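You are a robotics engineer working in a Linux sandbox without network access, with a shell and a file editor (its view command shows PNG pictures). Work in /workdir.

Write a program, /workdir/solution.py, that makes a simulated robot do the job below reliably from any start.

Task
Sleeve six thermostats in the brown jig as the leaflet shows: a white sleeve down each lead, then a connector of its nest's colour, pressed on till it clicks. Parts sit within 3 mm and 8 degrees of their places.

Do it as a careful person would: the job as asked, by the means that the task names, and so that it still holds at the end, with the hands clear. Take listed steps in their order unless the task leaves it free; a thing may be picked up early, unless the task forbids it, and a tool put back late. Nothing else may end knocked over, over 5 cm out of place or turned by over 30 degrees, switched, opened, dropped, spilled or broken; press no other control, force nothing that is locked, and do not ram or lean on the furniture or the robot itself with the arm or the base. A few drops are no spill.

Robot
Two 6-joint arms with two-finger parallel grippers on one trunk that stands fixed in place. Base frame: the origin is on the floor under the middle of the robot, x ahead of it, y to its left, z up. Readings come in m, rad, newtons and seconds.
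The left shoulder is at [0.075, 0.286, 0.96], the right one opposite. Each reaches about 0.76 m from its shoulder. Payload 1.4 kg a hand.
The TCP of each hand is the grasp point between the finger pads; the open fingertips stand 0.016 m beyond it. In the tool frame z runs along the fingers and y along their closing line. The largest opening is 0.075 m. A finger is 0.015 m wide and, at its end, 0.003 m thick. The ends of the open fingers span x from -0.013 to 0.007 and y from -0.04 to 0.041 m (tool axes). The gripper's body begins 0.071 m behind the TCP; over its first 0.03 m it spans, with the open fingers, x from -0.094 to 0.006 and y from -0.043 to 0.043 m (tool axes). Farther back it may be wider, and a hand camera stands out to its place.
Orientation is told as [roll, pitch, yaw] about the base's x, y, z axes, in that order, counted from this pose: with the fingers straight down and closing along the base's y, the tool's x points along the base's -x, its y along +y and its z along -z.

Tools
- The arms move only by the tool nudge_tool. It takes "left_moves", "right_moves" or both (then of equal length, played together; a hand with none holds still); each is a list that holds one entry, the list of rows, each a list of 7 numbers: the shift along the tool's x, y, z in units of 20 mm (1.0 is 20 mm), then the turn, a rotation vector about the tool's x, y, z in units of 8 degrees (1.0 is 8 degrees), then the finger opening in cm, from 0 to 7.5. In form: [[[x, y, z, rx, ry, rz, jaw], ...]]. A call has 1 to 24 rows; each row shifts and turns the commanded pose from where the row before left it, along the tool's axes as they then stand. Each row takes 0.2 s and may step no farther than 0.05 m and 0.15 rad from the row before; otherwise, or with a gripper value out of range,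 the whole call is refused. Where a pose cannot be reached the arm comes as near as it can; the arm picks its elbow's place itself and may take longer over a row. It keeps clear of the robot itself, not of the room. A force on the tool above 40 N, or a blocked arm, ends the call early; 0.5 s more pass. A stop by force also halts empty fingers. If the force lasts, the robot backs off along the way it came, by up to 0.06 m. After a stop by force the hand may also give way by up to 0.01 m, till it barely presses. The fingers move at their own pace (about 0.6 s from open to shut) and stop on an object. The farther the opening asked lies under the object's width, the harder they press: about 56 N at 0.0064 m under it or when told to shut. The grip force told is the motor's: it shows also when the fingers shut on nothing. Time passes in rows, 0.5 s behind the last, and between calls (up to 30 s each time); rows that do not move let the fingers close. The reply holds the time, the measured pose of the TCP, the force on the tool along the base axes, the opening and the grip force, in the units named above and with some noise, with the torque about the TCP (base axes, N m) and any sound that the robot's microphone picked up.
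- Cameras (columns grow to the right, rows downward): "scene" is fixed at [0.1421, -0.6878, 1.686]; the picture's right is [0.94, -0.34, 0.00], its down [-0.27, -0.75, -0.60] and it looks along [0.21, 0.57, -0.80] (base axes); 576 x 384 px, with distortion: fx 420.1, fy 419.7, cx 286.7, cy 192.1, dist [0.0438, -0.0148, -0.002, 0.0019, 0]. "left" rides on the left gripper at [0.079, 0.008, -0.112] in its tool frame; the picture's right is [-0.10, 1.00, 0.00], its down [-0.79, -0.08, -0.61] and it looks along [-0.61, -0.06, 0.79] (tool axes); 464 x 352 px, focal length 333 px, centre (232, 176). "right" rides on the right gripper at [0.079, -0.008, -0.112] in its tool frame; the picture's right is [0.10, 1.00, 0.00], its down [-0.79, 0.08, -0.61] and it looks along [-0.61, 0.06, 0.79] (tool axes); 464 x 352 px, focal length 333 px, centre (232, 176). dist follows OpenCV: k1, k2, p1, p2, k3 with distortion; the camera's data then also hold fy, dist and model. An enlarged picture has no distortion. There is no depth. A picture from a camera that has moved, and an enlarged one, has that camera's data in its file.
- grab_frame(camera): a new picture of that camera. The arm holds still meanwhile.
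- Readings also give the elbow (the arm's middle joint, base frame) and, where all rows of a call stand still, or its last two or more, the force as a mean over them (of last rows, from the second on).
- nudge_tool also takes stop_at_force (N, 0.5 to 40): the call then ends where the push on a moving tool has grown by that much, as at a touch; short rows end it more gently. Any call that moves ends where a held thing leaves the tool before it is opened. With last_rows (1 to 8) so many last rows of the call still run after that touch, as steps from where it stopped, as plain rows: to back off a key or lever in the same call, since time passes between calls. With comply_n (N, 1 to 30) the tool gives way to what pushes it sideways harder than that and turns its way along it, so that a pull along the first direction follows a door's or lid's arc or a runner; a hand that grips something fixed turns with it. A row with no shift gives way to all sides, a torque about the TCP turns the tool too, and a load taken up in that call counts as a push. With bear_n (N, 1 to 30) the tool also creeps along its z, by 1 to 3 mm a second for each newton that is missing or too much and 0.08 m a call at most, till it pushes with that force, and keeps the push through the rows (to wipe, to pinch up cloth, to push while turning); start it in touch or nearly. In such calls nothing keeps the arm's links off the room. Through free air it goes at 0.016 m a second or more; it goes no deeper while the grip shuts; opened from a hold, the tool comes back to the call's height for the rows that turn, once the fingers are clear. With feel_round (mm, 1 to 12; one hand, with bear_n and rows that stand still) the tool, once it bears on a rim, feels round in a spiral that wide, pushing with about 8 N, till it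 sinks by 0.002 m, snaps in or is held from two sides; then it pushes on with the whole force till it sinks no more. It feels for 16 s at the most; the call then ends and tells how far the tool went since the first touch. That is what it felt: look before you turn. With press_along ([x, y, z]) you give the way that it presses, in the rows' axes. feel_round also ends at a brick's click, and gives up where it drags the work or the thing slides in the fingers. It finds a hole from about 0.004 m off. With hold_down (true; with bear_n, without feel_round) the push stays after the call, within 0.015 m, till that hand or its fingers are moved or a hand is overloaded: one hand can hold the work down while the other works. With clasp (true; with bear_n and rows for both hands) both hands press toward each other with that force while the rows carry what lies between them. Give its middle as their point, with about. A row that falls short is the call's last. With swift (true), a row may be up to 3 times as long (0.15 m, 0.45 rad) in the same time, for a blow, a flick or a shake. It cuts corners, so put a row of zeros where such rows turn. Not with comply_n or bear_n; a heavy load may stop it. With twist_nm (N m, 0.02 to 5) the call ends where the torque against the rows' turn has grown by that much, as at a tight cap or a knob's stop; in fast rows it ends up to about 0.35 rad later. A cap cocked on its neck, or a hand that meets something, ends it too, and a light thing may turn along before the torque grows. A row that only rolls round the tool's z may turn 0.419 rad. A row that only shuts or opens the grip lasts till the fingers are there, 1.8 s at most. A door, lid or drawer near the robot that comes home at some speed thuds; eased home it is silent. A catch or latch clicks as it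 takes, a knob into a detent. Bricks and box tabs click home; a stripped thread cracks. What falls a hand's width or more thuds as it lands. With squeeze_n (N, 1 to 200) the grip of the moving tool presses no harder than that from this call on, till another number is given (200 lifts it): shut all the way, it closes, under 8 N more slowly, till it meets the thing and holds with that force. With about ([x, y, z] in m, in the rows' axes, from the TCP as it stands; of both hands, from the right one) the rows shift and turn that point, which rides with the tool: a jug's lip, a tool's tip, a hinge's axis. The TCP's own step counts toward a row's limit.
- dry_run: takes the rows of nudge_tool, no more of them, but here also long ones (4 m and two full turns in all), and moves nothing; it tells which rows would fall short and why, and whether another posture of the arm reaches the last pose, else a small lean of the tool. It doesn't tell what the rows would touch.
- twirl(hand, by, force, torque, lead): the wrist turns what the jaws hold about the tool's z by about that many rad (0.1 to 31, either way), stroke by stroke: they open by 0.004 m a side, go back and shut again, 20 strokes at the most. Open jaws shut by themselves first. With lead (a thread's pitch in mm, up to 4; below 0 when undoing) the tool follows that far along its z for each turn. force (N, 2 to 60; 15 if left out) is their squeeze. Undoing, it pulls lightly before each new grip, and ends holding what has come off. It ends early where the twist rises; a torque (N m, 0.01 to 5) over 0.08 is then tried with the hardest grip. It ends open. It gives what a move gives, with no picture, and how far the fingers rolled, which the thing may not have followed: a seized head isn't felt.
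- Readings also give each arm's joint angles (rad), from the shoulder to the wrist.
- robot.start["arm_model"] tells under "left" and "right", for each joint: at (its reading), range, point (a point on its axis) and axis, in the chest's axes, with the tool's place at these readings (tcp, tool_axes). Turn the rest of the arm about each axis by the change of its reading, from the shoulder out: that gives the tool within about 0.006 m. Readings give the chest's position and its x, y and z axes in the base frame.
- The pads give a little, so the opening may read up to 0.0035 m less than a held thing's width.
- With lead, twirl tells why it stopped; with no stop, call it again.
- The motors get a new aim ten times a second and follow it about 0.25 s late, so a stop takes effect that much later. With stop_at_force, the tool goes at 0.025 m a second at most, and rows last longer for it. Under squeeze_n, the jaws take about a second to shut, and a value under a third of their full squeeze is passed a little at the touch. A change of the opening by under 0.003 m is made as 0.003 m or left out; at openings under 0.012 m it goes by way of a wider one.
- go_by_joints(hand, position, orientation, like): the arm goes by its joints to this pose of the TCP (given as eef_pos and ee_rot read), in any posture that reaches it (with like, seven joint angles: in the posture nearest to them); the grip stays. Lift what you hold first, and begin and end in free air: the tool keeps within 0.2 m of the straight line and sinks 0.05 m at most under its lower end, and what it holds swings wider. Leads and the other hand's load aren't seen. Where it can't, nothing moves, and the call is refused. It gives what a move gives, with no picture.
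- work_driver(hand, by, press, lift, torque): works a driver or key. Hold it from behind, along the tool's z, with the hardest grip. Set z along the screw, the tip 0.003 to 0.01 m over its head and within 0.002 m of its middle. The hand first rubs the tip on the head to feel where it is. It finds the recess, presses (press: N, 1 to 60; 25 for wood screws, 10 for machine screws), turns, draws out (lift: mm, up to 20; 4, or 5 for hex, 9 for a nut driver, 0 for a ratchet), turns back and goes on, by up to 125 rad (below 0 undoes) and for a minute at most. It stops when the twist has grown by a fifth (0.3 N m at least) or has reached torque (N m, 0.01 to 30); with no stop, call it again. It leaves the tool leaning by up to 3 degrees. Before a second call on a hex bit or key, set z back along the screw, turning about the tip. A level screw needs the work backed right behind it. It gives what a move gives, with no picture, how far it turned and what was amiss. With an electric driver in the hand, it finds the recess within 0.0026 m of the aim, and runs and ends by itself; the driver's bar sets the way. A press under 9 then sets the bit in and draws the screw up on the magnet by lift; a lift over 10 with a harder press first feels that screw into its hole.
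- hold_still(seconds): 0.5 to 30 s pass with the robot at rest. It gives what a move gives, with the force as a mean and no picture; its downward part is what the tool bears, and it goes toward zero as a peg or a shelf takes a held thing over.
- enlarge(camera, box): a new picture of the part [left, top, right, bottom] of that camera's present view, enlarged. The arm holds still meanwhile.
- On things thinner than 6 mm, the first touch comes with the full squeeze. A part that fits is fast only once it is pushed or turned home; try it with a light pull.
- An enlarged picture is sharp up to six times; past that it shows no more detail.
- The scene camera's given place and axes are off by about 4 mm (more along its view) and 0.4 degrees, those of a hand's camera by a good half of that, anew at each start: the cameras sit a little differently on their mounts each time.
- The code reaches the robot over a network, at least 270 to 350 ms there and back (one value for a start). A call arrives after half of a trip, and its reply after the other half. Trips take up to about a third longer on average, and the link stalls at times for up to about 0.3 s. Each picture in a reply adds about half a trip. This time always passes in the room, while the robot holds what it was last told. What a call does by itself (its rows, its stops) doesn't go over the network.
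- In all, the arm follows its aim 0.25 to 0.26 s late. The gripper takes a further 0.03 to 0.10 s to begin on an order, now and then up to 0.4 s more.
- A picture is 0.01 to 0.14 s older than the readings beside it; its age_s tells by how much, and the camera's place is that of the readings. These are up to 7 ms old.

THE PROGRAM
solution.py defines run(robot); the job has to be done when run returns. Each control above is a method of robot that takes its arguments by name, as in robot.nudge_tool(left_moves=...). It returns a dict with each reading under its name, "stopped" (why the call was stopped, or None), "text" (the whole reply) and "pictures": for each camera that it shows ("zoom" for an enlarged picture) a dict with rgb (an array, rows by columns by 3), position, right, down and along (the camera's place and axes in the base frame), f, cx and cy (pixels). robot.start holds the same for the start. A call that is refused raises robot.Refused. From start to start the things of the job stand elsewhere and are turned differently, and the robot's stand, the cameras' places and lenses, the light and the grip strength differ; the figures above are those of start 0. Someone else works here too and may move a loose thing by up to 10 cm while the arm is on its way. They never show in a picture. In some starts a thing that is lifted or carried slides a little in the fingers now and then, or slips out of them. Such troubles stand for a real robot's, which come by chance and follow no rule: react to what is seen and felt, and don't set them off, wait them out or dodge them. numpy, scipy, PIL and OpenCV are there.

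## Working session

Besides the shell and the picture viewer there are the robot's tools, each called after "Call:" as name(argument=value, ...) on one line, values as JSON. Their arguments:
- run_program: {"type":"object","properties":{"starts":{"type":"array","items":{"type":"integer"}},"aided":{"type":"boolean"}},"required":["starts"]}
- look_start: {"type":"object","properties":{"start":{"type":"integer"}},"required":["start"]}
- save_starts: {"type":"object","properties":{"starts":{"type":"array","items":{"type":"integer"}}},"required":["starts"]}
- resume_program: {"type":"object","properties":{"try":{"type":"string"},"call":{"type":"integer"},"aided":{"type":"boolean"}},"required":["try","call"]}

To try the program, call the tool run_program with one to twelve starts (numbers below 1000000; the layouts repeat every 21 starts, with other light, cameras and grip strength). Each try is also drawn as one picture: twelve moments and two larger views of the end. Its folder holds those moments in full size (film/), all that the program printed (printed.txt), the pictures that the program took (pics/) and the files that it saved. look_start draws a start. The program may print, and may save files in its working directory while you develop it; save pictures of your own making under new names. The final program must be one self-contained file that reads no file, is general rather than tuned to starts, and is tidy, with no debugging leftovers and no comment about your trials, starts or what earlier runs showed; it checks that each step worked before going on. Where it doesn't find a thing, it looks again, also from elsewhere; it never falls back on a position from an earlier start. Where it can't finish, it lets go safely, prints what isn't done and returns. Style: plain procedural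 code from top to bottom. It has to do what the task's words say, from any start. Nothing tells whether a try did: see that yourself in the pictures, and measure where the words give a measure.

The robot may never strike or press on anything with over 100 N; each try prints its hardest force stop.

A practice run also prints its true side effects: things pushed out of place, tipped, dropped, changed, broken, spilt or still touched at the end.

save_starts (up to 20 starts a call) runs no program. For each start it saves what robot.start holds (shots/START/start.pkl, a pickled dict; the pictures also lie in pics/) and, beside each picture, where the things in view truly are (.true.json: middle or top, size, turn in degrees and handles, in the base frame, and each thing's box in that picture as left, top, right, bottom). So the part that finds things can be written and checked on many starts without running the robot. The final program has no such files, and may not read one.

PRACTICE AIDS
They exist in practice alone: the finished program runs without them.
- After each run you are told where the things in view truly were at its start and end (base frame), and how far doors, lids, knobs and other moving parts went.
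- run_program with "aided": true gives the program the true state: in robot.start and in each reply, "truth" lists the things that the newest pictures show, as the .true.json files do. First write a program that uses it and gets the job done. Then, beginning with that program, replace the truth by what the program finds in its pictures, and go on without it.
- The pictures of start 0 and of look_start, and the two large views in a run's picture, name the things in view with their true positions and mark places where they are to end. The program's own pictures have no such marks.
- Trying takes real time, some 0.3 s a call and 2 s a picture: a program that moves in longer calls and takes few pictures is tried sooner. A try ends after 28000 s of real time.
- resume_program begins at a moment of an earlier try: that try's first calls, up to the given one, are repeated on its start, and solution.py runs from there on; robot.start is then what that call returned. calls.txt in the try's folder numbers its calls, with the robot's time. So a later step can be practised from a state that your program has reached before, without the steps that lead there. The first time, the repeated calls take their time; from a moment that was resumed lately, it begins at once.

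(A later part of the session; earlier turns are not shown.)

```bash
cd /workdir && cat src/70_handle.py src/90_job.py
```

```text
# ---------------------------------------------------------------- handling

RODS = dict(thermostat=[((0, 0, 9), (0, 0, 93), 2.5), ((-11, 4.5, 4.5), (11, 4.5, 4.5), 4.5), ((-11, -4.5, 4.5), (11, -4.5, 4.5), 4.5)],
            sleeve=[((0, 0, 2), (0, 0, 64), 2.5)],
            connector=[((0, 0, 3.5), (0, 0, 16), 4.5), ((0, 0, 16), (0, 0, 24), 2.2)])


def rods_of(part):
    return [(*placed(part["frame"], np.array([a, b]) * MM), radius * MM) for a, b, radius in RODS[part["kind"]]]


def grip_of(tool, part):
    """A part's frame as the tool has it. A round part is taken to have its x on the side to which the fingers point."""
    inverse = np.swapaxes(tool[1], -1, -2)
    axes = inverse @ part["frame"][1]
    if part["kind"] != "thermostat":
        y = unit(np.cross(axes[..., 2], (1e-3, 0, 1)))
        axes = np.stack([np.cross(y, axes[..., 2]), y, axes[..., 2]], -1)
    return dot((part["frame"][0] - tool[0])[..., None, :], inverse), axes


def tool_for(frame, grip):
    axes = frame[1] @ np.swapaxes(grip[1], -1, -2)
    return frame[0] - dot(axes, grip[0][..., None, :]), axes


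def carried(tool, grip):
    return placed(tool, grip[0]), tool[1] @ grip[1]


def note_grip(arm, part, grip):
    part["held"], part["grip"] = arm["side"], grip
    arm["load"] = np.array([(*point, radius) for a, b, radius in rods_of(dict(part, frame=grip))
                            for point in np.linspace(a, b, int(norm(b - a) / (4 * MM)) + 2)])


def settle(arm, p, axes, within=0.5 * MM, about=None, tries=6):
    """Bring the hand exactly to a nearby pose, against the friction of the joints."""
    about = p if about is None else about
    for _ in range(tries):
        here = tool_pose(arm)
        spin = turn_of(axes @ here[1].T)
        point = placed(here, local((p, axes), about))
        if norm(about - point) < within and norm(spin) < 0.7 * DEG:
            return True
        gain = 0.9 if norm(about - point) > 3 * MM else 0.6
        if step(arm, gain * (about - point), gain * spin * (norm(spin) > 0.5 * DEG), point, rest=1)["stopped"]:
            raise Trouble("the %s hand met something" % arm["side"])
        if norm(arm["aim"][0] - arm["reading"][0]) > 15 * MM:
            log("  settle held up", (arm["aim"][0] - arm["reading"][0]) / MM, arm["force"]) #dbg
            ease_off(arm)
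            break
    return False


def lower(arm, point, goal, drop, pace=1.5 * MM):
    """Lower the hand by drop, keeping a point of it over the goal. Tells whether it came to bear on something.

    A soft posture shows that by lagging behind its command, a stiff one by the force.
    """
    first, lag, forces = placed(tool_pose(arm), point)[2], np.inf, [max(arm["force"][2], 2)]
    for _ in range(int(drop / pace) + 8):
        here = placed(tool_pose(arm), point)
        if first - here[2] > drop - 0.4 * MM:
            return False
        down = min(pace, max(drop - first + here[2], 1 * MM))
        if step(arm, 0.5 * flat(goal - here) - down * UP, rest=1)["stopped"]:
            return True
        behind = arm["reading"][0][2] - arm["aim"][0][2]
        log("   lower", (placed(tool_pose(arm), point) - goal) / MM, behind / MM, arm["force"]) #dbg
        if behind > max(lag, 0.5 * MM) + 3 * MM or arm["force"][2] > max(np.median(forces), 2) + 7:
            return True
        lag = min(lag, behind)
        forces.append(arm["force"][2])
    return True


def ease_off(arm):
    """Take most of the push out of a hand that bears on something."""
    step(arm, arm["reading"][0] - arm["aim"][0], rest=1)


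def wiggle(arm, about, radius, twist):
    """Stir the commanded pose round in a spiral that opens and closes again."""
    p, axes = arm["aim"]
    lever = tool_pose(arm)[0] - about
    poses = []
    for i in range(1, 23):
        size = min(i / 8, 1, (22 - i) / 6)
        spin = yawed(size * twist * np.sin(i * 0.6))
        poses.append((p + size * radius * yawed(i * 0.95)[:, 0] + spin @ lever - lever, spin @ axes))
    return play(arm, poses, 1)


def in_own_view(arm, point):
    return in_picture(camera_of(arm), project(camera_of(arm), point), 25)


def nearer_by_size(view, part):
    """The frame of a lying connector, brought toward the camera if it looks clearly too large for its distance."""
    sight = unit(middle_of(part) - view["pose"][0])
    frame, quality = fit_part([view], part, np.vstack([across_sight(view, part), freedom([15 * MM * sight])]), 1.5 * MM)
    nearer = np.clip((part["frame"][0] - frame[0]) @ sight - 3 * MM, 0, 10 * MM) if quality > 0.93 else 0
    log("  size", (part["frame"][0] - frame[0]) @ sight / MM, quality) #dbg
    return part["frame"][0] - nearer * sight, part["frame"][1]


def line_up(arm, part, grip, above):
    """Look at a part from just before the grasp and bring the fingers exactly round it."""
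    kind, along = part["kind"], 0 if stands(part) else 2
    for _ in range(3):
        before, quality = part["frame"], 0
        if shows_colour(part) and in_own_view(arm, middle_of(part)):
            view = look_closely(arm, middle_of(part), 0.075)
            frame, quality, margin = fit_either_way([unhidden(view, part)], part, across_sight(view, part), 5 * MM)
            if frame[1][:, along] @ before[1][:, along] < 0 and (margin < 0.03 or quality < 0.8) or frame[1][2, 2] < -0.7:
                frame = reversed_frame(dict(part, frame=frame))
            if kind == "thermostat" and frame[0][2] < before[0][2]:
                # The fingers must not come down on the case, so it is taken to be nearer rather than lower.
                sight = middle_of(part) - view["pose"][0]
                frame = (frame[0] + sight * (before[0][2] - frame[0][2]) / sight[2], frame[1])
            if not stands(part) and by_the_jig(part) > 0.1:
                # Far from the jig, the hand's height is least well known.
                frame = nearer_by_size(unhidden(view, part), dict(part, frame=frame))
        if quality < 0.55 and kind != "connector":
            spot, axis = placed(before, local(before, tool_for(before, grip)[0])[2] * UP), before[1][:, 2]
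            view = look_closely(arm, spot, 0.07)
            radius = SLEEVE_RADIUS if kind == "sleeve" else LEAD_RADIUS
            toward_camera = axis if not stands(part) and grip[1][0, 2] > 0 else -axis
            _, aside, quality = find_rod(view, spot + 20 * MM * toward_camera, spot, radius, 7 * MM, 2 * MM)
            frame = (before[0] + aside * across_view(view, spot, -toward_camera), before[1])
        log("  line up", world.get("shots"), (frame[0] - before[0]) / MM if quality else "", quality) #dbg
        if quality < 0.5 and kind == "connector" and out_of_sight(camera_of(arm)["pose"][0], part).any():
            frame = before
        elif quality < 0.5:
            raise Trouble("the %s is not between the fingers" % kind)
        part["frame"] = frame
        if frame[1][:, along] @ before[1][:, along] < np.cos(20 * DEG):
            raise Trouble("the %s lies otherwise than was thought" % kind)
        p, axes = tool_for(frame, grip)
        off = norm(flat(p - tool_pose(arm)[0]))
        settle(arm, p + above * UP, axes, 0.8 * MM, tries=3)
        if off < 3.5 * MM:
            return


def centre_on_hole(arm, sleeve):
    """Bring a sleeve's foot midway between the fingers, by sight: closing off centre would jam it in its hole."""
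    for _ in range(12):
        low, high = placed(sleeve["frame"], np.outer((20, 52), MM * UP))
        view = look_closely(arm, (low + high) / 2, 0.08)
        aside, _, quality = find_rod(view, low, high, SLEEVE_RADIUS, 5 * MM, 2 * MM)
        if quality < 0.6:
            return
        tool, shift = tool_pose(arm), aside * across_view(view, low)
        sleeve["frame"] = (sleeve["frame"][0] + shift, sleeve["frame"][1])
        off = local(tool, low + shift)[1]
        log("  centre", view["n"], off / MM, quality) #dbg
        if abs(off) < 0.6 * MM:
            return
        step(arm, 0.7 * np.clip(off, -2 * MM, 2 * MM) * tool[1][:, 1], rest=1)


def grasp(part, move):
    """Close a hand on a part as planned."""
    arm, grip, (p, axes) = move["arm"], move["grip"], move["pose"]
    part.update(frame=carried((p, axes), grip), tried=part.get("tried", []) + [axes], examined=None)
    arm["jaw"] = move["opening"]
    to_floor = p[2] - floor_under(p + 13 * MM * axes[:, 2]) - tip_depth(axes, move["opening"])
    by_a_wall = clearance(arm, p + 14 * MM * UP, axes, move["opening"], world["parts"])[0][0] < 5 * MM
    arrival, hover = (0, 0) if stands(part) else (30 * MM, 24 * MM) if by_a_wall else (14 * MM, 7 * MM)
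    log("  hover", hover / MM) #dbg
    travel(arm, p + arrival * UP, axes)
    line_up(arm, part, grip, hover)
    if "hole" in part:
        centre_on_hole(arm, part)
    elif not stands(part):
        p, axes = tool_for(part["frame"], grip)
        if lower(arm, np.zeros(3), p, tool_pose(arm)[0][2] - p[2] + (5 * MM if to_floor < 2 * MM else 0)):
            # What the fingertips have touched tells how far along the line of sight the part truly is.
            sight = unit(middle_of(part) - camera_of(arm)["pose"][0])
            higher = tool_pose(arm)[0][2] + 0.5 * MM - p[2] + to_floor
            shift = flat(sight) * higher * sight[2] / (0.25 + sight[2] ** 2) + higher * UP
            log("  touch", shift / MM) #dbg
            ease_off(arm)
            if higher > (6 if by_a_wall else 8) * MM + part.get("leeway", 0):
                # If they stop so high again, it was the bench after all.
                part["leeway"] = 2.5 * MM
                raise Trouble("the fingers came down on something over the %s" % part["kind"])
            part["frame"] = (part["frame"][0] + shift, part["frame"][1])
            settle(arm, p + shift + 0.3 * MM * UP, axes, 1 * MM, tries=2)
    set_jaw(arm, 0)
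    log("shut", part["kind"], arm["opening"] / MM) #dbg
    if not move["width"] - PAD_GIVE < arm["opening"] < move["width"] + 1.5 * MM:
        set_jaw(arm, move["opening"])
        raise Trouble("the fingers did not close on the %s" % part["kind"])
    tool = tool_pose(arm)
    between = placed(part["frame"], local(part["frame"], tool[0])[2] * UP if move["width"] < CONNECTOR_LENGTH else 13 * MM * UP)
    part["frame"] = (part["frame"][0] - local(tool, between)[1] * tool[1][:, 1], part["frame"][1])
    arm["width"], part["origin"] = move["width"], part["frame"]
    note_grip(arm, part, grip_of(tool, part))


def lift(arm, part):
    """Lift a grasped part a little, and see that it has come along and how it sits in the fingers."""
    step(arm, 0.025 * UP, pace=0.004, rest=1)
    lifted = dict(part, frame=carried(tool_pose(arm), part["grip"]))
    if shows_colour(part) and in_own_view(arm, middle_of(lifted)):
        view = unhidden(look_closely(arm, middle_of(lifted), 0.09), part)
        frame, quality = fit_part([view], lifted, across_sight(view, lifted))
        log("  held", view["n"], (frame[0] - lifted["frame"][0]) / MM, quality) #dbg
        if quality > (0.6 if norm(frame[0] - lifted["frame"][0]) < 3 * MM else 0.7):
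            part["frame"] = frame
            note_grip(arm, part, grip_of(tool_pose(arm), part))
        elif part["kind"] == "thermostat" and fit_part([view], part, across_sight(view, part), 5 * MM)[1] > 0.65:
            step(arm, -0.022 * UP, pace=0.004, rest=1)
            let_go(arm, part, part["frame"])
            raise Trouble("the thermostat did not come along")


def let_go(arm, part, frame):
    """Open the fingers as wide as the things round them allow, and rise."""
    part.update(held=None, frame=frame, examined=None, detail=0, stuck=0)
    part.pop("hole", None)
    arm["load"] = None
    p, axes = tool_pose(arm)
    rising = (p + np.outer((3, 15, 35, 60), MM * UP), np.array([axes] * 4))
    set_jaw(arm, max(arm["width"] + np.array([8, 14, 22, 32]) * MM,
                     key=lambda opening: np.minimum(clearance(arm, *rising, opening)[0], 0.012).min() - 0.02 * opening))
    up = way_up(arm, tool_pose(arm), CRUISE)
    if up and way_is_free(arm, up, True):
        follow(arm, up[1:], 10 * MM)


def set_down(arm, part, frame):
    """Put a held part on the bench in this frame."""
    p, axes = tool_for(frame, part["grip"])
    travel(arm, p + 12 * MM * UP, axes)
    settle(arm, p + 6 * MM * UP, axes, 1.2 * MM, tries=3)
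    if lower(arm, part["grip"][0], frame[0], 15 * MM, 2 * MM):
        ease_off(arm)
    let_go(arm, part, frame)


# ---------------------------------------------------------------- the job

MOST_TRIES = 7


def open_nests(kind, colour=None):
    """The nests that are ready for a part of this kind, and for a connector, of this colour."""
    return [nest for nest in range(6) if len(in_nest(nest)) == KINDS.index(kind)
            and (kind != "connector" or colour in (None, world["colours"][nest]))]


def nests_for(part):
    """The nests that will need a part like this one; all if it is one too many."""
    return [nest for nest in range(6) if not in_nest(nest, part["kind"])
            and (part["kind"] != "connector" or world["colours"][nest] == part["colour"])] or list(range(6))


def candidates(kind):
    return [part for part in loose(kind) if open_nests(kind, part.get("colour")) and part.get("fails", 0) < MOST_TRIES]


def lacking(kind):
    """Whether too few parts of this kind, or connectors of some colour, are known that may yet be fitted."""
    wanted = [world["colours"][nest] * (kind == "connector") for nest in range(6) if not in_nest(nest, kind)]
    known = [part["colour"] if kind == "connector" else "" for part in loose(kind) if part.get("fails", 0) < MOST_TRIES]
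    return any(wanted.count(colour) > known.count(colour) for colour in wanted)


def inspect(part, arm=None):
    """Look closely at a part with the hand that is given, or with the one that gets there best."""
    if part.get("fails", 0) > 2:
        part.pop("hole", None)
    how = examine_holder if "hole" in part else examine if shows_colour(part) else examine_rod
    how(arm or best_eye(middle_of(part), [part]), part)


def plan_and_take(part, plan):
    """Take a part as plan(sides) chooses, after a fresh look with the hand that does it. Returns the move, or None."""
    fresh = not part.get("examined")
    if fresh:
        inspect(part)
    move = plan(SIDES)
    if move and not (fresh and move["arm"]["side"] == part["examined"]):
        inspect(part, move["arm"])
        move = plan([move["arm"]["side"]])
    if move:
        log("TAKE", part["kind"], part.get("colour"), move["arm"]["side"], "cost", move["cost"], "pitch", pitch_of(move["pose"][1]) / DEG, "grip", local(part["frame"], move["pose"][0]) / MM, move["opening"] / MM) #dbg
        grasp(part, move)
        lift(move["arm"], part)
    return move


def put_away(part):
    """Put a held part on a free place from which it is easy to fit; or else back where it came from; or else straight down."""
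    arm = arms[part["held"]]
    part["stuck"] = part.get("stuck", 0) + 1
    if part["stuck"] > 3:
        lower(arm, np.zeros(3), tool_pose(arm)[0], 0.4, 3 * MM)
        ease_off(arm)
        let_go(arm, part, carried(tool_pose(arm), part["grip"]))
        return
    move = choose_move(part, bench_goals(part, nests_for(part)), 0.02) if part["stuck"] < 3 else None
    log("ASIDE", part["kind"], move and move["frame"][0] * 1000) #dbg
    set_down(arm, part, move["frame"] if move else part["origin"])
    if move:
        part.update(moves=part.get("moves", 0) + 1, tried=[])


def move_aside(part):
    """Move a part to a better place. Tells whether there was a way to."""
    if plan_and_take(part, lambda sides: choose_move(part, bench_goals(part, nests_for(part)), 0.02, False, sides)):
        put_away(part)
        return True
    return False


def in_the_way(part):
    """Whether a connector has to be moved before the thermostats stand in the jig."""
    if support_under(middle_of(part)) == JIG_TOP:
        return True
    if by_the_jig(part) > 0.14 or part.get("moves"):
        return False
    if not part.get("examined"):
        inspect(part)
    move = when_jig_is_full(choose_move, part, *fitting_goals(part, nests_for(part))[:2])
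    return move is None or move["cost"] > 2.5


def clear_the_jig():
    """Move the connectors that lie on the jig or close by it. Returns what it costs to fill each nest before the rest are gone."""
    costs = np.zeros(6)
    for part in sorted(loose("connector"), key=by_the_jig):
        if any(part is other for other in world["parts"]) and not part.get("harmless"):
            part["hitches"] = part.get("hitches", 0) + 1
            if part["hitches"] <= MOST_TRIES:
                part["harmless"] = not in_the_way(part)
                if part["harmless"] or move_aside(part):
                    continue
                part.update(hitches=part["hitches"] - 0.5, examined=None)
            distances = norm(flat(np.array([nest_frame(nest)[0] for nest in range(6)]) - middle_of(part)))
            on_jig = support_under(middle_of(part)) == JIG_TOP
            costs += np.where(on_jig & (distances < 30 * MM), np.inf, 6 * ramp(-distances, -0.15, -0.05))
    return costs


def next_part(kind):
    """The part to work on: the nearest that has given least trouble, or of the sleeves in the holder, the one that is best
    brought to the farthest nest."""
    def difficulty(sleeve):
        move = plan_fitting(sleeve, open_nests(kind)[:1], np.zeros(6))
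        return (move["cost"] if move else 20) + 5 * by_the_jig(sleeve) + 3 * sleeve.get("fails", 0)

    parts = sorted(candidates(kind), key=lambda one: by_the_jig(one) + 0.3 * one.get("fails", 0)
                   - one.get("moves", 0) * (kind == "thermostat"))
    return min([part for part in parts[:4] if "hole" in part], key=difficulty) if "hole" in parts[0] else parts[0]


def fit_next(kind):
    """Fit one more part of a kind, or bring one nearer to that. Tells whether there was one to work on."""
    costs = clear_the_jig() if kind == "thermostat" else np.zeros(6)
    if not candidates(kind) or np.isinf(costs[open_nests(kind)]).all():
        return False
    part = next_part(kind)
    part["fails"] = part.get("fails", 0) + 1
    nests = open_nests(kind, part.get("colour"))
    limit = 5 + 2 * part.get("moves", 0) + part["fails"] + costs[nests].min()
    choices = [nests]
    if "hole" in part:
        # The nest that lies farthest from the holder comes first: not every sleeve can be brought to it.
        choices, limit, costs = [nests[:1], nests], np.inf, 2.0 * (np.arange(6) != nests[0])

    def plan(sides):
        moves = (plan_fitting(part, some, costs, sides=sides) for some in choices if part["kind"] == kind)
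        return next((move for move in moves if move and move["cost"] < limit), None)

    if plan_and_take(part, plan):
        fit(part, nests, costs)
    elif part["kind"] == kind and "hole" not in part and move_aside(part):
        part["fails"] -= 0.5
    return True


def empty_the_hands():
    """After a mishap, put down what is held. What has slipped out right over its nest may have dropped into place."""
    for part in [part for part in world["parts"] if part.get("held")]:
        arm = arms[part["held"]]
        foot = carried(tool_pose(arm), part["grip"])[0]
        below = [nest for nest in open_nests(part["kind"], part.get("colour")) if norm(flat(lead_tip(nest) - foot)) < 8 * MM]
        if "nest" in part:
            leave_fitted(part, part["nest"])
        elif arm["load"] is not None:
            put_away(part)
        elif below:
            log("LOST over its nest", part["kind"], foot * 1000) #dbg
            leave_fitted(part, below[0])
        else:
            log("LOST", part["kind"], foot * 1000) #dbg
            forget(part)
            let_go(arm, part, (flat(foot) + TABLE * UP, np.eye(3)))


def search(kind):
    """Look for missing parts: in the holder, then with the scene camera, then all over the bench with the hands' cameras,
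    beginning where the last one got lost. Tells whether they were found."""
    log("SEARCH", kind) #dbg
    last = ([world["jig"][0]] + [middle_of(part) for part in world["forgotten"] if part["kind"] == kind])[-1]
    places = placed(world["jig"], grid((-0.24, -0.12, 0, 0.12, 0.27), (-0.4, -0.2, 0, 0.2, 0.38), TABLE - JIG_TOP)).reshape(-1, 3)
    checked = []

    def look_over(views):
        if kind in PALE:
            follow_streaks(views, kind, checked)

    if kind == "sleeve":
        attempt(recount_sleeves)
    if lacking(kind):
        attempt(look_over, survey())
    for place in sorted([flat(last) + TABLE * UP, *places], key=lambda one: norm(one - last)):
        if lacking(kind) and room_gap((place + 0.03 * UP)[None], world["parts"])[0] > 0:
            attempt(lambda: look_over([go_and_look(best_eye(place), place, elevation=55 * DEG)]))
    return not lacking(kind)


def attempt(function, *arguments):
    """Tells whether a step went through."""
    try:
        function(*arguments)
        return True
    except Trouble as trouble:
        log("TROUBLE:", trouble) #dbg
        print("A step failed:", trouble)
        return False


def next_step(progress):
    """Do what is most pressing: clear up after a mishap, check what was just fitted, look for what is missing, or fit more.

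    progress counts for each kind how often it was sought in vain, and lists the stages before which all nests are checked anew.
    """
    empty_the_hands()
    while world["doubted"]:
        nest = world["doubted"].pop()
        if in_nest(nest):
            verify(nest)
    slack = [part for nest in range(6) for part in in_nest(nest, "connector") if not part["good"] and part["fails"] < MOST_TRIES]
    missing = [kind for kind in KINDS if lacking(kind) and progress[kind] < 1]
    kinds = [kind for kind in KINDS if open_nests(kind) and progress[kind] < 3]
    if kinds and kinds[0] != progress.get("stage"): progress["stage"] = kinds[0]; checkpoint(kinds[0]) #dbg
    stage = (kinds + ["end"])[0]
    if slack:
        press_again(slack[0])
    elif stage in progress["checks"] and not missing:
        progress["checks"].remove(stage)
        world["doubted"] = set(range(6))
    elif missing or kinds:
        if missing or not fit_next(kinds[0]):
            kind = (missing or kinds)[0]
            progress[kind] += 1
            progress[kind] -= 0.8 * search(kind)
    else:
        progress["over"] = True


def do_job():
    progress = dict(dict.fromkeys(KINDS, 0), checks=["sleeve", "end"], over=False)
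    for _ in range(200):
        if not progress["over"]:
            attempt(next_step, progress)


def stand_back():
    empty_the_hands()
    for arm in arms.values():
        park(arm)


def report():
    undone = ["nest %d: %s %s" % (nest + 1, kind, "not rightly fitted" if in_nest(nest, kind) else "missing")
              for nest in range(6) for kind in KINDS if not any(part["good"] for part in in_nest(nest, kind))]
    print("Not done: " + "; ".join(undone) if undone else "All six thermostats are sleeved and have their connectors.")


def run(robot):
    wake_up(robot)
    steps = [(calibrate_hand, arm) for arm in arms.values()] + [(find_bench,), (survey,)]
    steps += [(true_up, arm) for arm in arms.values()] + [(see_all_dots,)]
    if all(any(attempt(*one) for _ in range(3)) for one in steps):
        do_job()
    any(attempt(stand_back) for _ in range(4))
    report()
```

```bash
cd /workdir && cat src/75_fit.py src/80_start.py
```

```text
# ---------------------------------------------------------------- fitting the parts

# How far the joints give under a torque (rad per N m): at their motors, which the readings show, and beyond them.
MOTOR_GIVE = 1 / np.array([350, 350, 350, 13, 13, 13])
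HIDDEN_GIVE = np.array([1.2, 1.2, 1.2, 5, 5, 5]) * 1e-3


def in_nest(nest, *kinds):
    return [part for part in world["parts"] if part.get("nest") == nest and (part["kind"] in kinds or not kinds)]


def post_watcher(part, nest, unlike):
    """Bring the free hand's camera to where it sees the work at a nest from the side, or else make way for the scene camera.

    Returns the watch: the arm whose camera it is (None for the scene camera) and its line of sight. None if no camera can see.
    """
    arm = arms[part["held"]]
    watcher, spot = other_arm(arm), work_spots(part["kind"], nest)[0]
    watcher["jaw"] = WATCHING_JAW
    for number, (_, pose) in zip(range(65), watch_poses(arm, part, nest, tool_pose(arm), unlike)):
        if np.sqrt(number) % 1 == 0 and find_way(watcher, pose):
            travel(watcher, *pose)
            return dict(arm=watcher, sight=unit(spot - camera_of(watcher)["pose"][0]))
    park(watcher)
    if (np.isfinite(watching_cost(world["scene"][0], arm, part, nest, tool_pose(arm))[0])
            and not blocked(world["scene"][0], spot, balls_of(watcher, tool_pose(watcher), WATCHING_JAW)).any()):
        return dict(arm=None, sight=unit(spot - world["scene"][0]))
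    return None


def measure_thermostat(arm, watch, part):
    """Find where the held thermostat is over the jig. Its lead can only tilt between the pads."""
    tool = tool_pose(arm)
    foot, axes = carried(tool, part["grip"])
    closing = tool[1][:, 1]
    part["frame"] = (foot, turn(np.cross(axes[:, 2], unit(axes[:, 2] - (axes[:, 2] @ closing) * closing))) @ axes)
    views = [look_closely(who, middle_of(part), 0.125) for who in [arm] + ([watch["arm"]] if watch else [])]
    views = [unhidden(view, part) for view in views if not view["arm"] or locate_camera(view, 1 * DEG)]
    tool = tool_pose(arm)
    part["frame"] = (placed(tool, part["grip"][0]), part["frame"][1])
    ways = freedom(5 * MM * np.eye(3), [0.03 * closing, 0.2 * UP])
    frame, quality = fit_part(views, part, ways, 5 * MM) if len(views) > 1 else (None, 0)
    if quality < 0.7 and views:
        frame, quality = max((fit_part([view], part, across_sight(view, part), 5 * MM) for view in views), key=lambda fit: fit[1])
    log("  thermostat", [view["n"] for view in views], frame and (frame[0] - part["frame"][0]) / MM, frame and turn_of(frame[1] @ part["frame"][1].T) / DEG, quality) #dbg
    if quality < 0.55:
        raise Trouble("the thermostat in the hand could not be made out")
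    part["frame"] = frame
    note_grip(arm, part, grip_of(tool, part))


def seat(arm, watch, part, nest):
    """Put the held thermostat into its nest."""
    foot, axes = nest_frame(nest)
    for _ in range(4):
        before = carried(tool_pose(arm), part["grip"])
        measure_thermostat(arm, watch, part)
        over = foot + 8 * MM * UP
        settle(arm, *tool_for((over, axes), part["grip"]), about=over, tries=4)
        if norm(flat(part["frame"][0] - before[0])) < 1.2 * MM and norm(flat(part["frame"][0] - foot)) < 4 * MM:
            break
    for radius in (2 * MM, 3 * MM, 0):
        lower(arm, part["grip"][0], foot, 14 * MM)
        if not radius or placed(tool_pose(arm), part["grip"][0])[2] < foot[2] + 1.5 * MM:
            break
        wiggle(arm, foot, radius, 2.5 * DEG)
        ease_off(arm)
    ease_off(arm)
    measure_thermostat(arm, watch, part)
    off, spin = part["frame"][0] - foot, turn_of(part["frame"][1] @ axes.T)
    log("seated?", off / MM, spin / DEG) #dbg
    if norm(flat(off)) > 2.5 * MM or off[2] > 3 * MM or norm(spin) > 6 * DEG:
        raise Trouble("the thermostat did not go into its nest")


def find_sleeved_lead(view, sleeve_top, top):
    """How far a lead that comes out of a sleeve lies aside, and how clearly it shows. Either may be lost in its background."""
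    side = across_view(view, top)

    def lead(near, reach):
        _, aside, clear = find_rod(view, sleeve_top + near * side + 1 * MM * UP, top + near * side, LEAD_RADIUS, reach, 0.5 * MM)
        return near + aside, clear

    def sleeve(near, reach):
        _, aside, clear = find_rod(view, sleeve_top + near * side - 30 * MM * UP, sleeve_top + near * side, SLEEVE_RADIUS, reach, 1 * MM)
        return near + aside, clear

    by_lead, by_sleeve = lead(0, 6 * MM), sleeve(0, 6 * MM)
    inner, outer = max((by_lead, sleeve(by_lead[0], 1 * MM)), (lead(by_sleeve[0], 1 * MM), by_sleeve),
                       key=lambda pair: pair[0][1] + pair[1][1])
    log("      sleeved", np.array(inner) / (MM, 1), np.array(outer) / (MM, 1)) #dbg
    return inner if inner[1] > min(outer[1], 0.55) else outer


def lead_correction(view, kind, tip, foot):
    """The shift that puts a picture's camera right, told by where a lead shows in it under a part's foot."""
    top, ends = tip + (min(foot[2] - tip[2], 0) - 2 * MM) * UP, []
    if kind == "connector":
        ends.append((tip - (LEAD_TOP - SLEEVE_FOOT - SLEEVE_LENGTH) * UP, SLEEVE_RADIUS))
        aside, clear = find_sleeved_lead(view, ends[0][0], top)
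    else:
        _, aside, clear = find_rod(view, top - 30 * MM * UP, top, LEAD_RADIUS, 6 * MM, 1 * MM)
    log("    lead", view["n"], aside / MM, clear) #dbg
    if clear < 0.45:
        raise Trouble("the lead does not show")
    shift = -aside * across_view(view, tip)
    if foot[2] - tip[2] > 1 * MM + CONNECTOR_RADIUS * np.tan(np.arcsin(unit(view["pose"][0] - tip)[2])) * (kind == "connector"):
        ends.append((tip - 0.8 * MM * UP, LEAD_RADIUS))
    for end, radius in ends:
        _, below, plain = find_end(shifted(view, shift), (end, turn([np.pi, 0, 0])), radius, 8 * MM, (0.9 * MM, 6 * MM))
        log("      end", radius / MM, below / MM, plain) #dbg
        if plain > 0.45:
            return shift + below * UP
    return shift


def shifted(view, shift):
    return dict(view, pose=(view["pose"][0] + shift, view["pose"][1]))


def measure_over(arm, watch, part, tip, reach):
    """Find by two cameras where the held sleeve or connector is, as measured from a lead. Returns by how much it was off."""
    frame, kind = carried(tool_pose(arm), part["grip"]), part["kind"]
    axis = frame[1][:, 2]
    radius, length = (SLEEVE_RADIUS, 22 * MM) if kind == "sleeve" else (CONNECTOR_RADIUS, 7 * MM)
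    views = [look_closely(who, (tip + frame[0]) / 2 - 5 * MM * UP, 0.1) for who in (arm, watch["arm"])]
    if "shift" not in watch:
        watch["shift"] = lead_correction(views[1], kind, tip, frame[0])
    ways, misses, leans = [], [], []
    for view in (shifted(views[0], lead_correction(views[0], kind, tip, frame[0])), shifted(views[1], watch["shift"])):
        side = across_view(view, tip)
        beside, above, quality = find_end(view, frame, radius, min(length, 8 * MM), (reach, (2 if kind == "sleeve" else 1.3) * reach))
        foot, lean = frame[0] + beside * side + above * axis, 0
        if kind == "sleeve" or view["arm"] is not arm:
            low, high, clear = find_rod(view, foot + 0.5 * MM * axis, foot + length * axis, radius, 2 * MM, 0.25 * length)
            if clear > 0.5:
                beside, lean = beside + low, (high - low) / length
        log("  over", view["n"], "part", beside / MM, above / MM, lean / DEG, quality) #dbg
        if quality < (0.55 + 0.15 * ramp(abs(lean), 4 * DEG, 10 * DEG) if kind == "sleeve" else 0.5):
            raise Trouble("the end of the %s does not show" % kind)
        upward = np.cross(unit(tip - view["pose"][0]), side)
        ways += [side, 0.1 * upward]
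        misses += [beside, 0.1 * above * (upward @ axis)]
        leans += [lean if kind == "sleeve" else np.clip(lean * ramp(abs(lean), 0.5 * DEG, 4 * DEG), -6 * DEG, 6 * DEG), 0]
    shift = np.linalg.lstsq(ways, misses, rcond=None)[0]
    spin = np.cross(axis, np.linalg.lstsq(ways, leans, rcond=None)[0])
    part["frame"] = (frame[0] + shift, turn(spin) @ frame[1])
    note_grip(arm, part, grip_of(tool_pose(arm), part))
    log("  foot", (part["frame"][0] - tip) / MM, part["frame"][1][:2, 2] / DEG) #dbg
    return norm(flat(shift))


def upright_over(arm, part, foot):
    """The tool pose near the present one in which the held part stands upright at foot."""
    frame = carried(tool_pose(arm), part["grip"])
    return tool_for((foot, turn(np.cross(frame[1][:, 2], UP)) @ frame[1]), part["grip"])


def start_on_lead(arm, watch, part, tip, depth):
    """Bring the held part's lower end over a lead's tip and down onto it."""
    if watch is None:
        raise Trouble("no second camera can see the lead")
    over = tip + 4 * MM * UP
    for number in range(5):
        surprise = measure_over(arm, watch, part, tip, (4 if number else 9) * MM)
        settle(arm, *upright_over(arm, part, over), 0.6 * MM, about=over, tries=4)
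        if number and surprise < 1.3 * MM:
            break
    else:
        raise Trouble("the cameras do not agree on where the %s is" % part["kind"])
    lower(arm, part["grip"][0], tip, placed(tool_pose(arm), part["grip"][0])[2] - tip[2] + depth)


def set_on_lead(arm, watch, part, tip):
    """Put the held connector's mouth over a lead. Once on, it would draw the thermostat out of its nest if it were lifted
    again, so a picture that is at odds with the hand's own way does not count."""
    start_on_lead(arm, watch, part, tip, 6 * MM)
    grip = part["grip"]
    try:
        believable = measure_over(arm, watch, part, tip, 5 * MM) < 2.5 * MM
    except Trouble:
        believable = False
    if not believable:
        note_grip(arm, part, grip)
        part["frame"] = carried(tool_pose(arm), grip)
    log("on lead?", (part["frame"][0] - tip) / MM, believable) #dbg
    if part["frame"][0][2] > tip[2] - 1 * MM:
        raise Trouble("the connector did not go onto the lead")


def thread(arm, watch, part, nest):
    """Slide the held sleeve down a lead, as far as the hand can go."""
    tip = lead_tip(nest)
    start_on_lead(arm, watch, part, tip, 9 * MM)
    measure_over(arm, watch, part, tip, 5 * MM)
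    off = part["frame"][0] - tip
    log("on lead?", off / MM) #dbg
    if norm(flat(off)) > 2.5 * MM or off[2] > -3.5 * MM:
        raise Trouble("the sleeve did not go onto the lead")
    p, axes = tool_pose(arm)
    drops = np.linspace(0, part["frame"][0][2] - fitted_frame("sleeve", nest)[0][2] - 4 * MM, 15)
    path = (p - drops[:, None] * UP, np.array([axes] * len(drops)))
    near, far = clearance(dict(arm, load=None), *path, 0.016, [part] + in_nest(nest))
    free = np.cumprod((near > 2 * MM) & (far > 3 * MM) & (joint_room(arm, *path) > 0.03)).sum()
    lower(arm, part["grip"][0], tip, max(drops[free - 1] if free else 0, 12 * MM), 7 * MM)


def give_under_push(arm, tool, point, give):
    """Shift of a point of the hand, and the hand's turn, by which the joints give when it pushes down with one newton."""
    basis = error_basis(arm, *tool)[:, :6]
    basis[:3] += np.cross(basis[3:].T, point - tool[0]).T
    return basis @ (give * -basis[2])


def pressing_cost(arm, tool, nest):
    """What speaks against pressing a connector home in this pose: the command has to lead the soft arm by far, and it can
    pass neither into the robot's body nor beyond a joint's stop."""
    give = give_under_push(arm, tool, lead_tip(nest), MOTOR_GIVE + HIDDEN_GIVE)
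    aims = [moved_frame(tool, push * give, lead_tip(nest)) for push in (14, 20, 26)]
    middles, radii = arm_balls(arm, *stacked([reading_for(arm, *aim) for aim in aims]))
    gaps = np.min([box_gap(middles, *box) - radii for box in ROBOT_BODY], (0, 2))
    softness = norm(give_under_push(arm, tool, tool[0], MOTOR_GIVE)[:3])
    return ((gaps < 0) | (joint_room(arm, *stacked(aims)) < 0)) @ (3, 2, 1) + 4 * ramp(softness, 3.2 * MM, 4.8 * MM)


def take_push_off(arm, unloaded):
    """Bring the command back to the hand after a press; the hand must not rise beyond this pose and draw the work along."""
    for pose in straight(arm["aim"], reading_for(arm, *unloaded), 0.008, 0.04):
        play(arm, [pose], 1)
        if tool_pose(arm)[0][2] > unloaded[0][2] + 1.5 * MM and arm["force"][2] < 3:
            log("  unloaded early", norm(arm["aim"][0] - arm["reading"][0]) / MM) #dbg
            arm["aim"] = arm["reading"]
            return


def press(arm, watch, part, nest):
    """Press the held connector down its lead till it clicks, keeping it straight as the arm gives."""
    tip = lead_tip(nest)
    foot, push, sunk, resting, clicked, on_the_tip = part["frame"][0], 3.0, 0.0, 0, False, False
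    part["nest"] = nest
    hidden_before, strayed = give_under_push(arm, tool_pose(arm), foot, HIDDEN_GIVE) * push, np.zeros(3)
    while push < 36 and resting < 2 and norm(flat(foot - tip)) < 5 * MM and not (on_the_tip and push > 10):
        frame = carried(tool_pose(arm), part["grip"])
        more = 1 if norm(flat(foot - tip)) > 3 * MM else 4 if arm["force"][2] < 20 else 3
        hidden_now = give_under_push(arm, tool_pose(arm), frame[0], HIDDEN_GIVE) * push - hidden_before
        axis = turn(-hidden_now[3:]) @ frame[1][:, 2]
        ahead = give_under_push(arm, tool_pose(arm), frame[0], MOTOR_GIVE + HIDDEN_GIVE) * more
        if norm(arm["aim"][0] + ahead[:3] - arm["reading"][0]) > 0.088:
            break
        reply = step(arm, ahead[:3] + flat(tip - frame[0] + hidden_now[:3] - strayed) - sunk * UP,
                     ahead[3:] + 0.7 * np.cross(axis, UP), frame[0], pace=0.004, rest=2)
        clicked = clicked or "snap" in reply["text"] or "click" in reply["text"]
        if reply["stopped"]:
            break
        push += more
        hidden_now = give_under_push(arm, tool_pose(arm), foot, HIDDEN_GIVE) * push - hidden_before
        guess = placed(tool_pose(arm), part["grip"][0]) - hidden_now[:3]
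        guess, height, quality = flat(guess + strayed) + (foot[2] - 2 * MM) * UP, foot[2], 0
        if watch:
            view = shifted(look_closely(watch["arm"], tip - 5 * MM * UP, 0.1), watch["shift"])
            beside, above, quality = find_end(view, (guess, np.eye(3)), CONNECTOR_RADIUS, 6 * MM, (3.5 * MM, 6 * MM))
            if quality > 0.45:
                strayed += beside * across_view(view, tip)
                guess, height = guess + beside * across_view(view, tip), guess[2] + above
        sunk, foot = max(foot[2] - height, 0), flat(guess) + height * UP
        on_the_tip = not clicked and quality > 0.45 and foot[2] > tip[2] - 3.2 * MM and push < 12
        resting += clicked or foot[2] < tip[2] - CONNECTOR_DEPTH + 1 * MM
        log("  press", world.get("shots"), push, (foot - tip) / MM, strayed / MM, quality, arm["force"], norm(arm["aim"][0] - arm["reading"][0]) / MM) #dbg
        if clicked and foot[2] < tip[2] - CONNECTOR_DEPTH + 1.5 * MM or "out of reach" in reply["text"]:
            break
    depth = max(tip[2] - foot[2], CONNECTOR_DEPTH if clicked or not watch else 0)
    take_push_off(arm, upright_over(arm, part, tip - (depth + 1 * MM) * UP))
    settle(arm, *upright_over(arm, part, flat(tip) + placed(tool_pose(arm), part["grip"][0])[2] * UP), 1.2 * MM, tries=3)
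    if on_the_tip or not clicked and foot[2] < tip[2] - CONNECTOR_DEPTH - 4 * MM:
        del part["nest"]
        raise Trouble("the connector is on the lead's tip or beside it")
    part["clicked"] = clicked


def fit(part, nests, costs):
    """Fit a held part at one of these nests and let it go."""
    arm, kind, grip, failures = arms[part["held"]], part["kind"], part["grip"], []
    while len(failures) < (8 if kind == "sleeve" else 4):
        move = plan_fitting(part, nests, costs, failures)
        if move is None:
            break
        nest, watch = move["nest"], None
        log("FIT", kind, nest, move["cost"], pitch_of(move["over"][1]) / DEG) #dbg
        try:
            travel(arm, *move["over"])
            world["doubted"].add(nest)
            watch = post_watcher(part, nest, [failure["watch"]["sight"] for failure in failures if failure["watch"]])
            if kind == "thermostat":
                seat(arm, watch, part, nest)
            elif kind == "sleeve":
                thread(arm, watch, part, nest)
            else:
                set_on_lead(arm, watch, part, lead_tip(nest))
                press(arm, watch, part, nest)
        except Trouble as trouble:
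            log("TROUBLE in fit:", trouble) #dbg
            if "nest" in part or arm["load"] is None:
                raise
            failures.append(dict(move, watch=watch))
            step(arm, max(move["over"][0][2] - tool_pose(arm)[0][2], 0) * UP, pace=0.004, rest=1)
            note_grip(arm, part, grip)
        else:
            return leave_fitted(part, nest)
    raise Trouble("the %s could not be fitted" % kind)


def leave_fitted(part, nest):
    """Let go of a part that is in its nest or on its lead, and have it checked."""
    part.update(nest=nest, good=False)
    world["doubted"].add(nest)
    let_go(arms[part["held"]], part, fitted_frame(part["kind"], nest))


def press_again(part):
    """Take hold of a connector that is on its lead but not home, and press it anew."""
    part["fails"] += 1
    world["doubted"].add(part["nest"])
    move = choose_move(part, fitting_goals(part, [part["nest"]])[0], 0,
                       judge=lambda arm, pose, _: pressing_cost(arm, pose, part["nest"]))
    if move is None:
        raise Trouble("the connector cannot be reached on its lead")
    log("PRESS AGAIN", part["nest"], move["arm"]["side"]) #dbg
    go_and_look(move["arm"], middle_of(part), in_nest(part["nest"]), elevation=40 * DEG)
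    grasp(part, move)
    press(move["arm"], None, part, part["nest"])
    leave_fitted(part, part["nest"])


def as_it_should_be(view, part):
    """Whether a picture shows a fitted part in its place; None if it does not show it at all."""
    foot, axes = fitted_frame(part["kind"], part["nest"])
    if part["kind"] == "sleeve":
        sleeve, lead = (find_rod(view, foot + 8 * MM * UP, foot + 58 * MM * UP, radius, 3 * MM, 2 * MM)[2]
                        for radius in (SLEEVE_RADIUS, LEAD_RADIUS))
        log("  verify sleeve", view["n"], sleeve, lead) #dbg
        return sleeve > max(lead - 0.03, 0.5) or None
    ways = ON_LEVEL if part["kind"] == "thermostat" else freedom([5 * MM * across_view(view, foot), 8 * MM * UP])
    frame, quality = fit_part([unhidden(view, part)], dict(part, frame=(foot, axes)), ways, 6 * MM)
    log("  verify", part["kind"], view["n"], (frame[0] - foot) / MM, turn_of(frame[1] @ axes.T)[2] / DEG, quality, part.get("clicked")) #dbg
    if quality < 0.5:
        return None
    if part["kind"] == "thermostat":
        return norm(frame[0] - foot) < 2.8 * MM and norm(turn_of(frame[1] @ axes.T)) < 7 * DEG
    part["frame"] = (foot + (frame[0] - foot)[2] * UP, axes)
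    return norm(flat(frame[0] - foot)) < 4 * MM and frame[0][2] - foot[2] < (4 if part.get("clicked") else 2.2) * MM


def sits_askew(view, nest):
    """Whether the lead in a nest leans, as it does if its thermostat has one side up on the rim."""
    low, high, clear = find_rod(view, *(nest_frame(nest)[0] + np.outer((14, 64), MM * UP)), LEAD_RADIUS, 6 * MM, 8 * MM)
    log("  lean", view["n"], (high - low) / MM, clear) #dbg
    return clear > 0.65 and abs(high - low) > 1.8 * MM


def verify(nest):
    """Look at the part that was fitted last at a nest, from more sides if it does not look right, and note what is amiss."""
    part = max(in_nest(nest), key=lambda one: KINDS.index(one["kind"]))
    target, elevation = middle_of(part), (60 if part["kind"] == "thermostat" else 35) * DEG
    sights, verdicts = [], []
    while len(sights) < 3 and not any(verdicts):
        arm = best_eye(target, in_nest(nest), sights, elevation)
        go_and_look(arm, target, in_nest(nest), sights, elevation=elevation)
        view = look_closely(arm, target, 0.13)
        if part["kind"] == "thermostat":
            locate_camera(view, 1 * DEG)
            if sits_askew(view, nest):
                verdicts = [False]
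                break
        sights.append(unit(target - view["pose"][0]))
        verdicts.append(as_it_should_be(view, part))
    part["good"] = any(verdicts)
    log("VERIFIED" if part["good"] else "AMISS", part["kind"], nest, verdicts) #dbg
    if not part["good"] and part["kind"] == "thermostat":
        del part["nest"]
    elif all(verdict is None for verdict in verdicts):
        forget(part)


# ---------------------------------------------------------------- getting ready

# The robot's own body: the plate that the arms stand on, the pole between them, and the head.
ROBOT_BODY = [((np.zeros(3), np.eye(3)), low, high) for low, high in (
    ((-0.15, -0.43, 0.78), (0.165, 0.43, 0.895)), ((-0.12, -0.05, 0.85), (0.025, 0.05, 1.5)), ((-0.2, -0.12, 1.45), (0.06, 0.12, 1.6)))]


def wake_up(robot):
    """Get to know the arms and the cameras."""
    world.update(robot=robot, boxes=list(ROBOT_BODY), screens=ROBOT_BODY[:1], supports=[], parts=[], forgotten=[], doubted=set())
    for side in SIDES:
        arms[side] = new_arm(side, robot.start)
        arms[side]["white"] = white_balance(robot.start["pictures"][side]["rgb"])
    take_readings(robot.start)
    scene = new_view(robot.start["pictures"]["scene"], np.ones(3))
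    world["scene"], world["white"] = scene["pose"], white_balance(scene["rgb"])


def calibrate_hand(arm):
    """Raise the hand toward the wall to find how its camera sits, and fold the arm away."""
    for swing, pitch in ((0, 0.7), (-0.4, 0.5), (0.4, 0.5), (0, 0.3)):
        travel(arm, *pose_at(arm, [swing, -0.1, 1.3, pitch, 0, 0]))
        if calibrate_camera(arm):
            break
    park(arm)


def seek(find):
    """Look with the scene camera till find gives something, with the arms swung elsewhere for each new try."""
    for swing in (0.9, 1.5, 0.2, 0.9):
        for arm in arms.values():
            park(arm, swing)
        result = find()
        if result is not None:
            return result
    return None


def sight_jig():
    world.update(dots=np.zeros((6, len(COLOURS))), colours=[None] * 6)
    x = find_jig(look(None))
    if x is None:
        return None
    view = look_closely(None, level_frame(x, JIG_TOP)[0], 0.55)
    x, share = fit_level(view, JIG_EDGES, x, JIG_TOP, (8, 4, 2, 2))
    world["jig"] = level_frame(x, JIG_TOP)
    note_dots(view)
    log("jig", x * 1000, share, world["dots"].max(1)) #dbg
    return world["jig"] if share > 0.4 and world["colours"].count(None) < 3 else None


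def sight_holder():
    x = find_holder(look(None, placed(world["jig"], (0, -0.2, 0)), 2))
    if x is None:
        return None
    x, share = fit_level(look_closely(None, level_frame(x, HOLDER_TOP)[0], 0.35), HOLDER_EDGES, x, HOLDER_TOP, (8, 4, 2, 2))
    log("holder", local(world["jig"], level_frame(x, HOLDER_TOP)[0]) * 1000, share) #dbg
    return level_frame(x, HOLDER_TOP)


def find_bench():
    """Find the jig, the holder with its sleeves and the leaflet, and mark what the arms must keep away from."""
    jig = seek(sight_jig)
    if jig is None:
        raise Trouble("the jig was not found")
    holder = world["holder"] = seek(sight_holder)
    if holder is None:
        raise Trouble("the sleeves were not found")
    x = seek(lambda: find_leaflet(look(None)))
    if x is None:
        raise Trouble("the leaflet was not found, so the way past it is unknown")
    log("leaflet", local(jig, level_frame(x, TABLE)[0]) * 1000, wrap(x[2] - heading(jig[1][:, 0])) / DEG) #dbg
    width, height = LEAFLET_SIZE[0] / 2 + 5 * MM, LEAFLET_SIZE[1] + 5 * MM
    leaflet = ((level_frame(x, TABLE)[0], yawed(x[2]) @ turn([0, LEAFLET_LEAN, 0])), (-4 * MM, -width, 0), (0.2, width, height))
    world["supports"] = [(jig, (-0.032, -0.156, -0.02), (0.024, 0.156, 0)), (holder, (-0.084, -0.062, -0.02), (0.084, 0.062, 0))]
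    wall = (jig, (0.41, -2, -0.1), (1, 2, 2))
    neighbour = [(jig, (-0.15, NEIGHBOUR, -0.1), (1, 2, 0.04)), (jig, (0.08, 0.52, -0.1), (1, 2, 0.27))]
    world["screens"] = ROBOT_BODY[:1] + [leaflet]
    world["boxes"] = ROBOT_BODY + [leaflet, wall] + neighbour + world["supports"]
    world["parts"] = [sleeve_in(hole) for hole in HOLDER_SLEEVES]


def true_up(arm):
    """Look at the jig from several sides, to learn how the hand truly stands."""
    sights = []
    for y in (0, 0.06, -0.06, 0, 0.1, -0.1):
        if len(arm["sightings"]) < 3:
            target = placed(world["jig"], (0, y, 0))
            view = go_and_look(arm, target, (), sights, 0.025 if arm["sightings"] else 0.06)
            log("true up", arm["side"], view["n"], view.get("located"), view.get("fit", [0])[:2]) #dbg
            sights.append(unit(target - view["pose"][0]))
    if not arm["sightings"]:
        raise Trouble("the %s hand's camera does not see the jig" % arm["side"])
    park(arm)


def see_all_dots():
    """Look from close by at the dots whose colour has not shown yet."""
    for nest, spot in enumerate(placed(world["jig"], DOTS)):
        sights = []
        while world["colours"][nest] is None:
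            if len(sights) > 2:
                raise Trouble("the colour of nest %d does not show" % (nest + 1))
            sights.append(unit(spot - go_and_look(best_eye(spot, (), sights), spot, (), sights)["pose"][0]))
```

```bash
cd /workdir; cat mk_out.txt; ps aux | grep mock | head
```

```text
3 nests 333333 t 1649 cpu 118 aside 4 reach 0 amiss 0 {}
7 nests 333333 t 1700 cpu 118 aside 6 reach 0 amiss 0 {}
8 nests 333333 t 1668 cpu 137 aside 6 reach 0 amiss 0 {}
10 nests 333333 t 1781 cpu 131 aside 6 reach 0 amiss 0 {}
agent    21300  0.0  0.0   4320  2612 ?        S    00:10   0:00 grep mock
```

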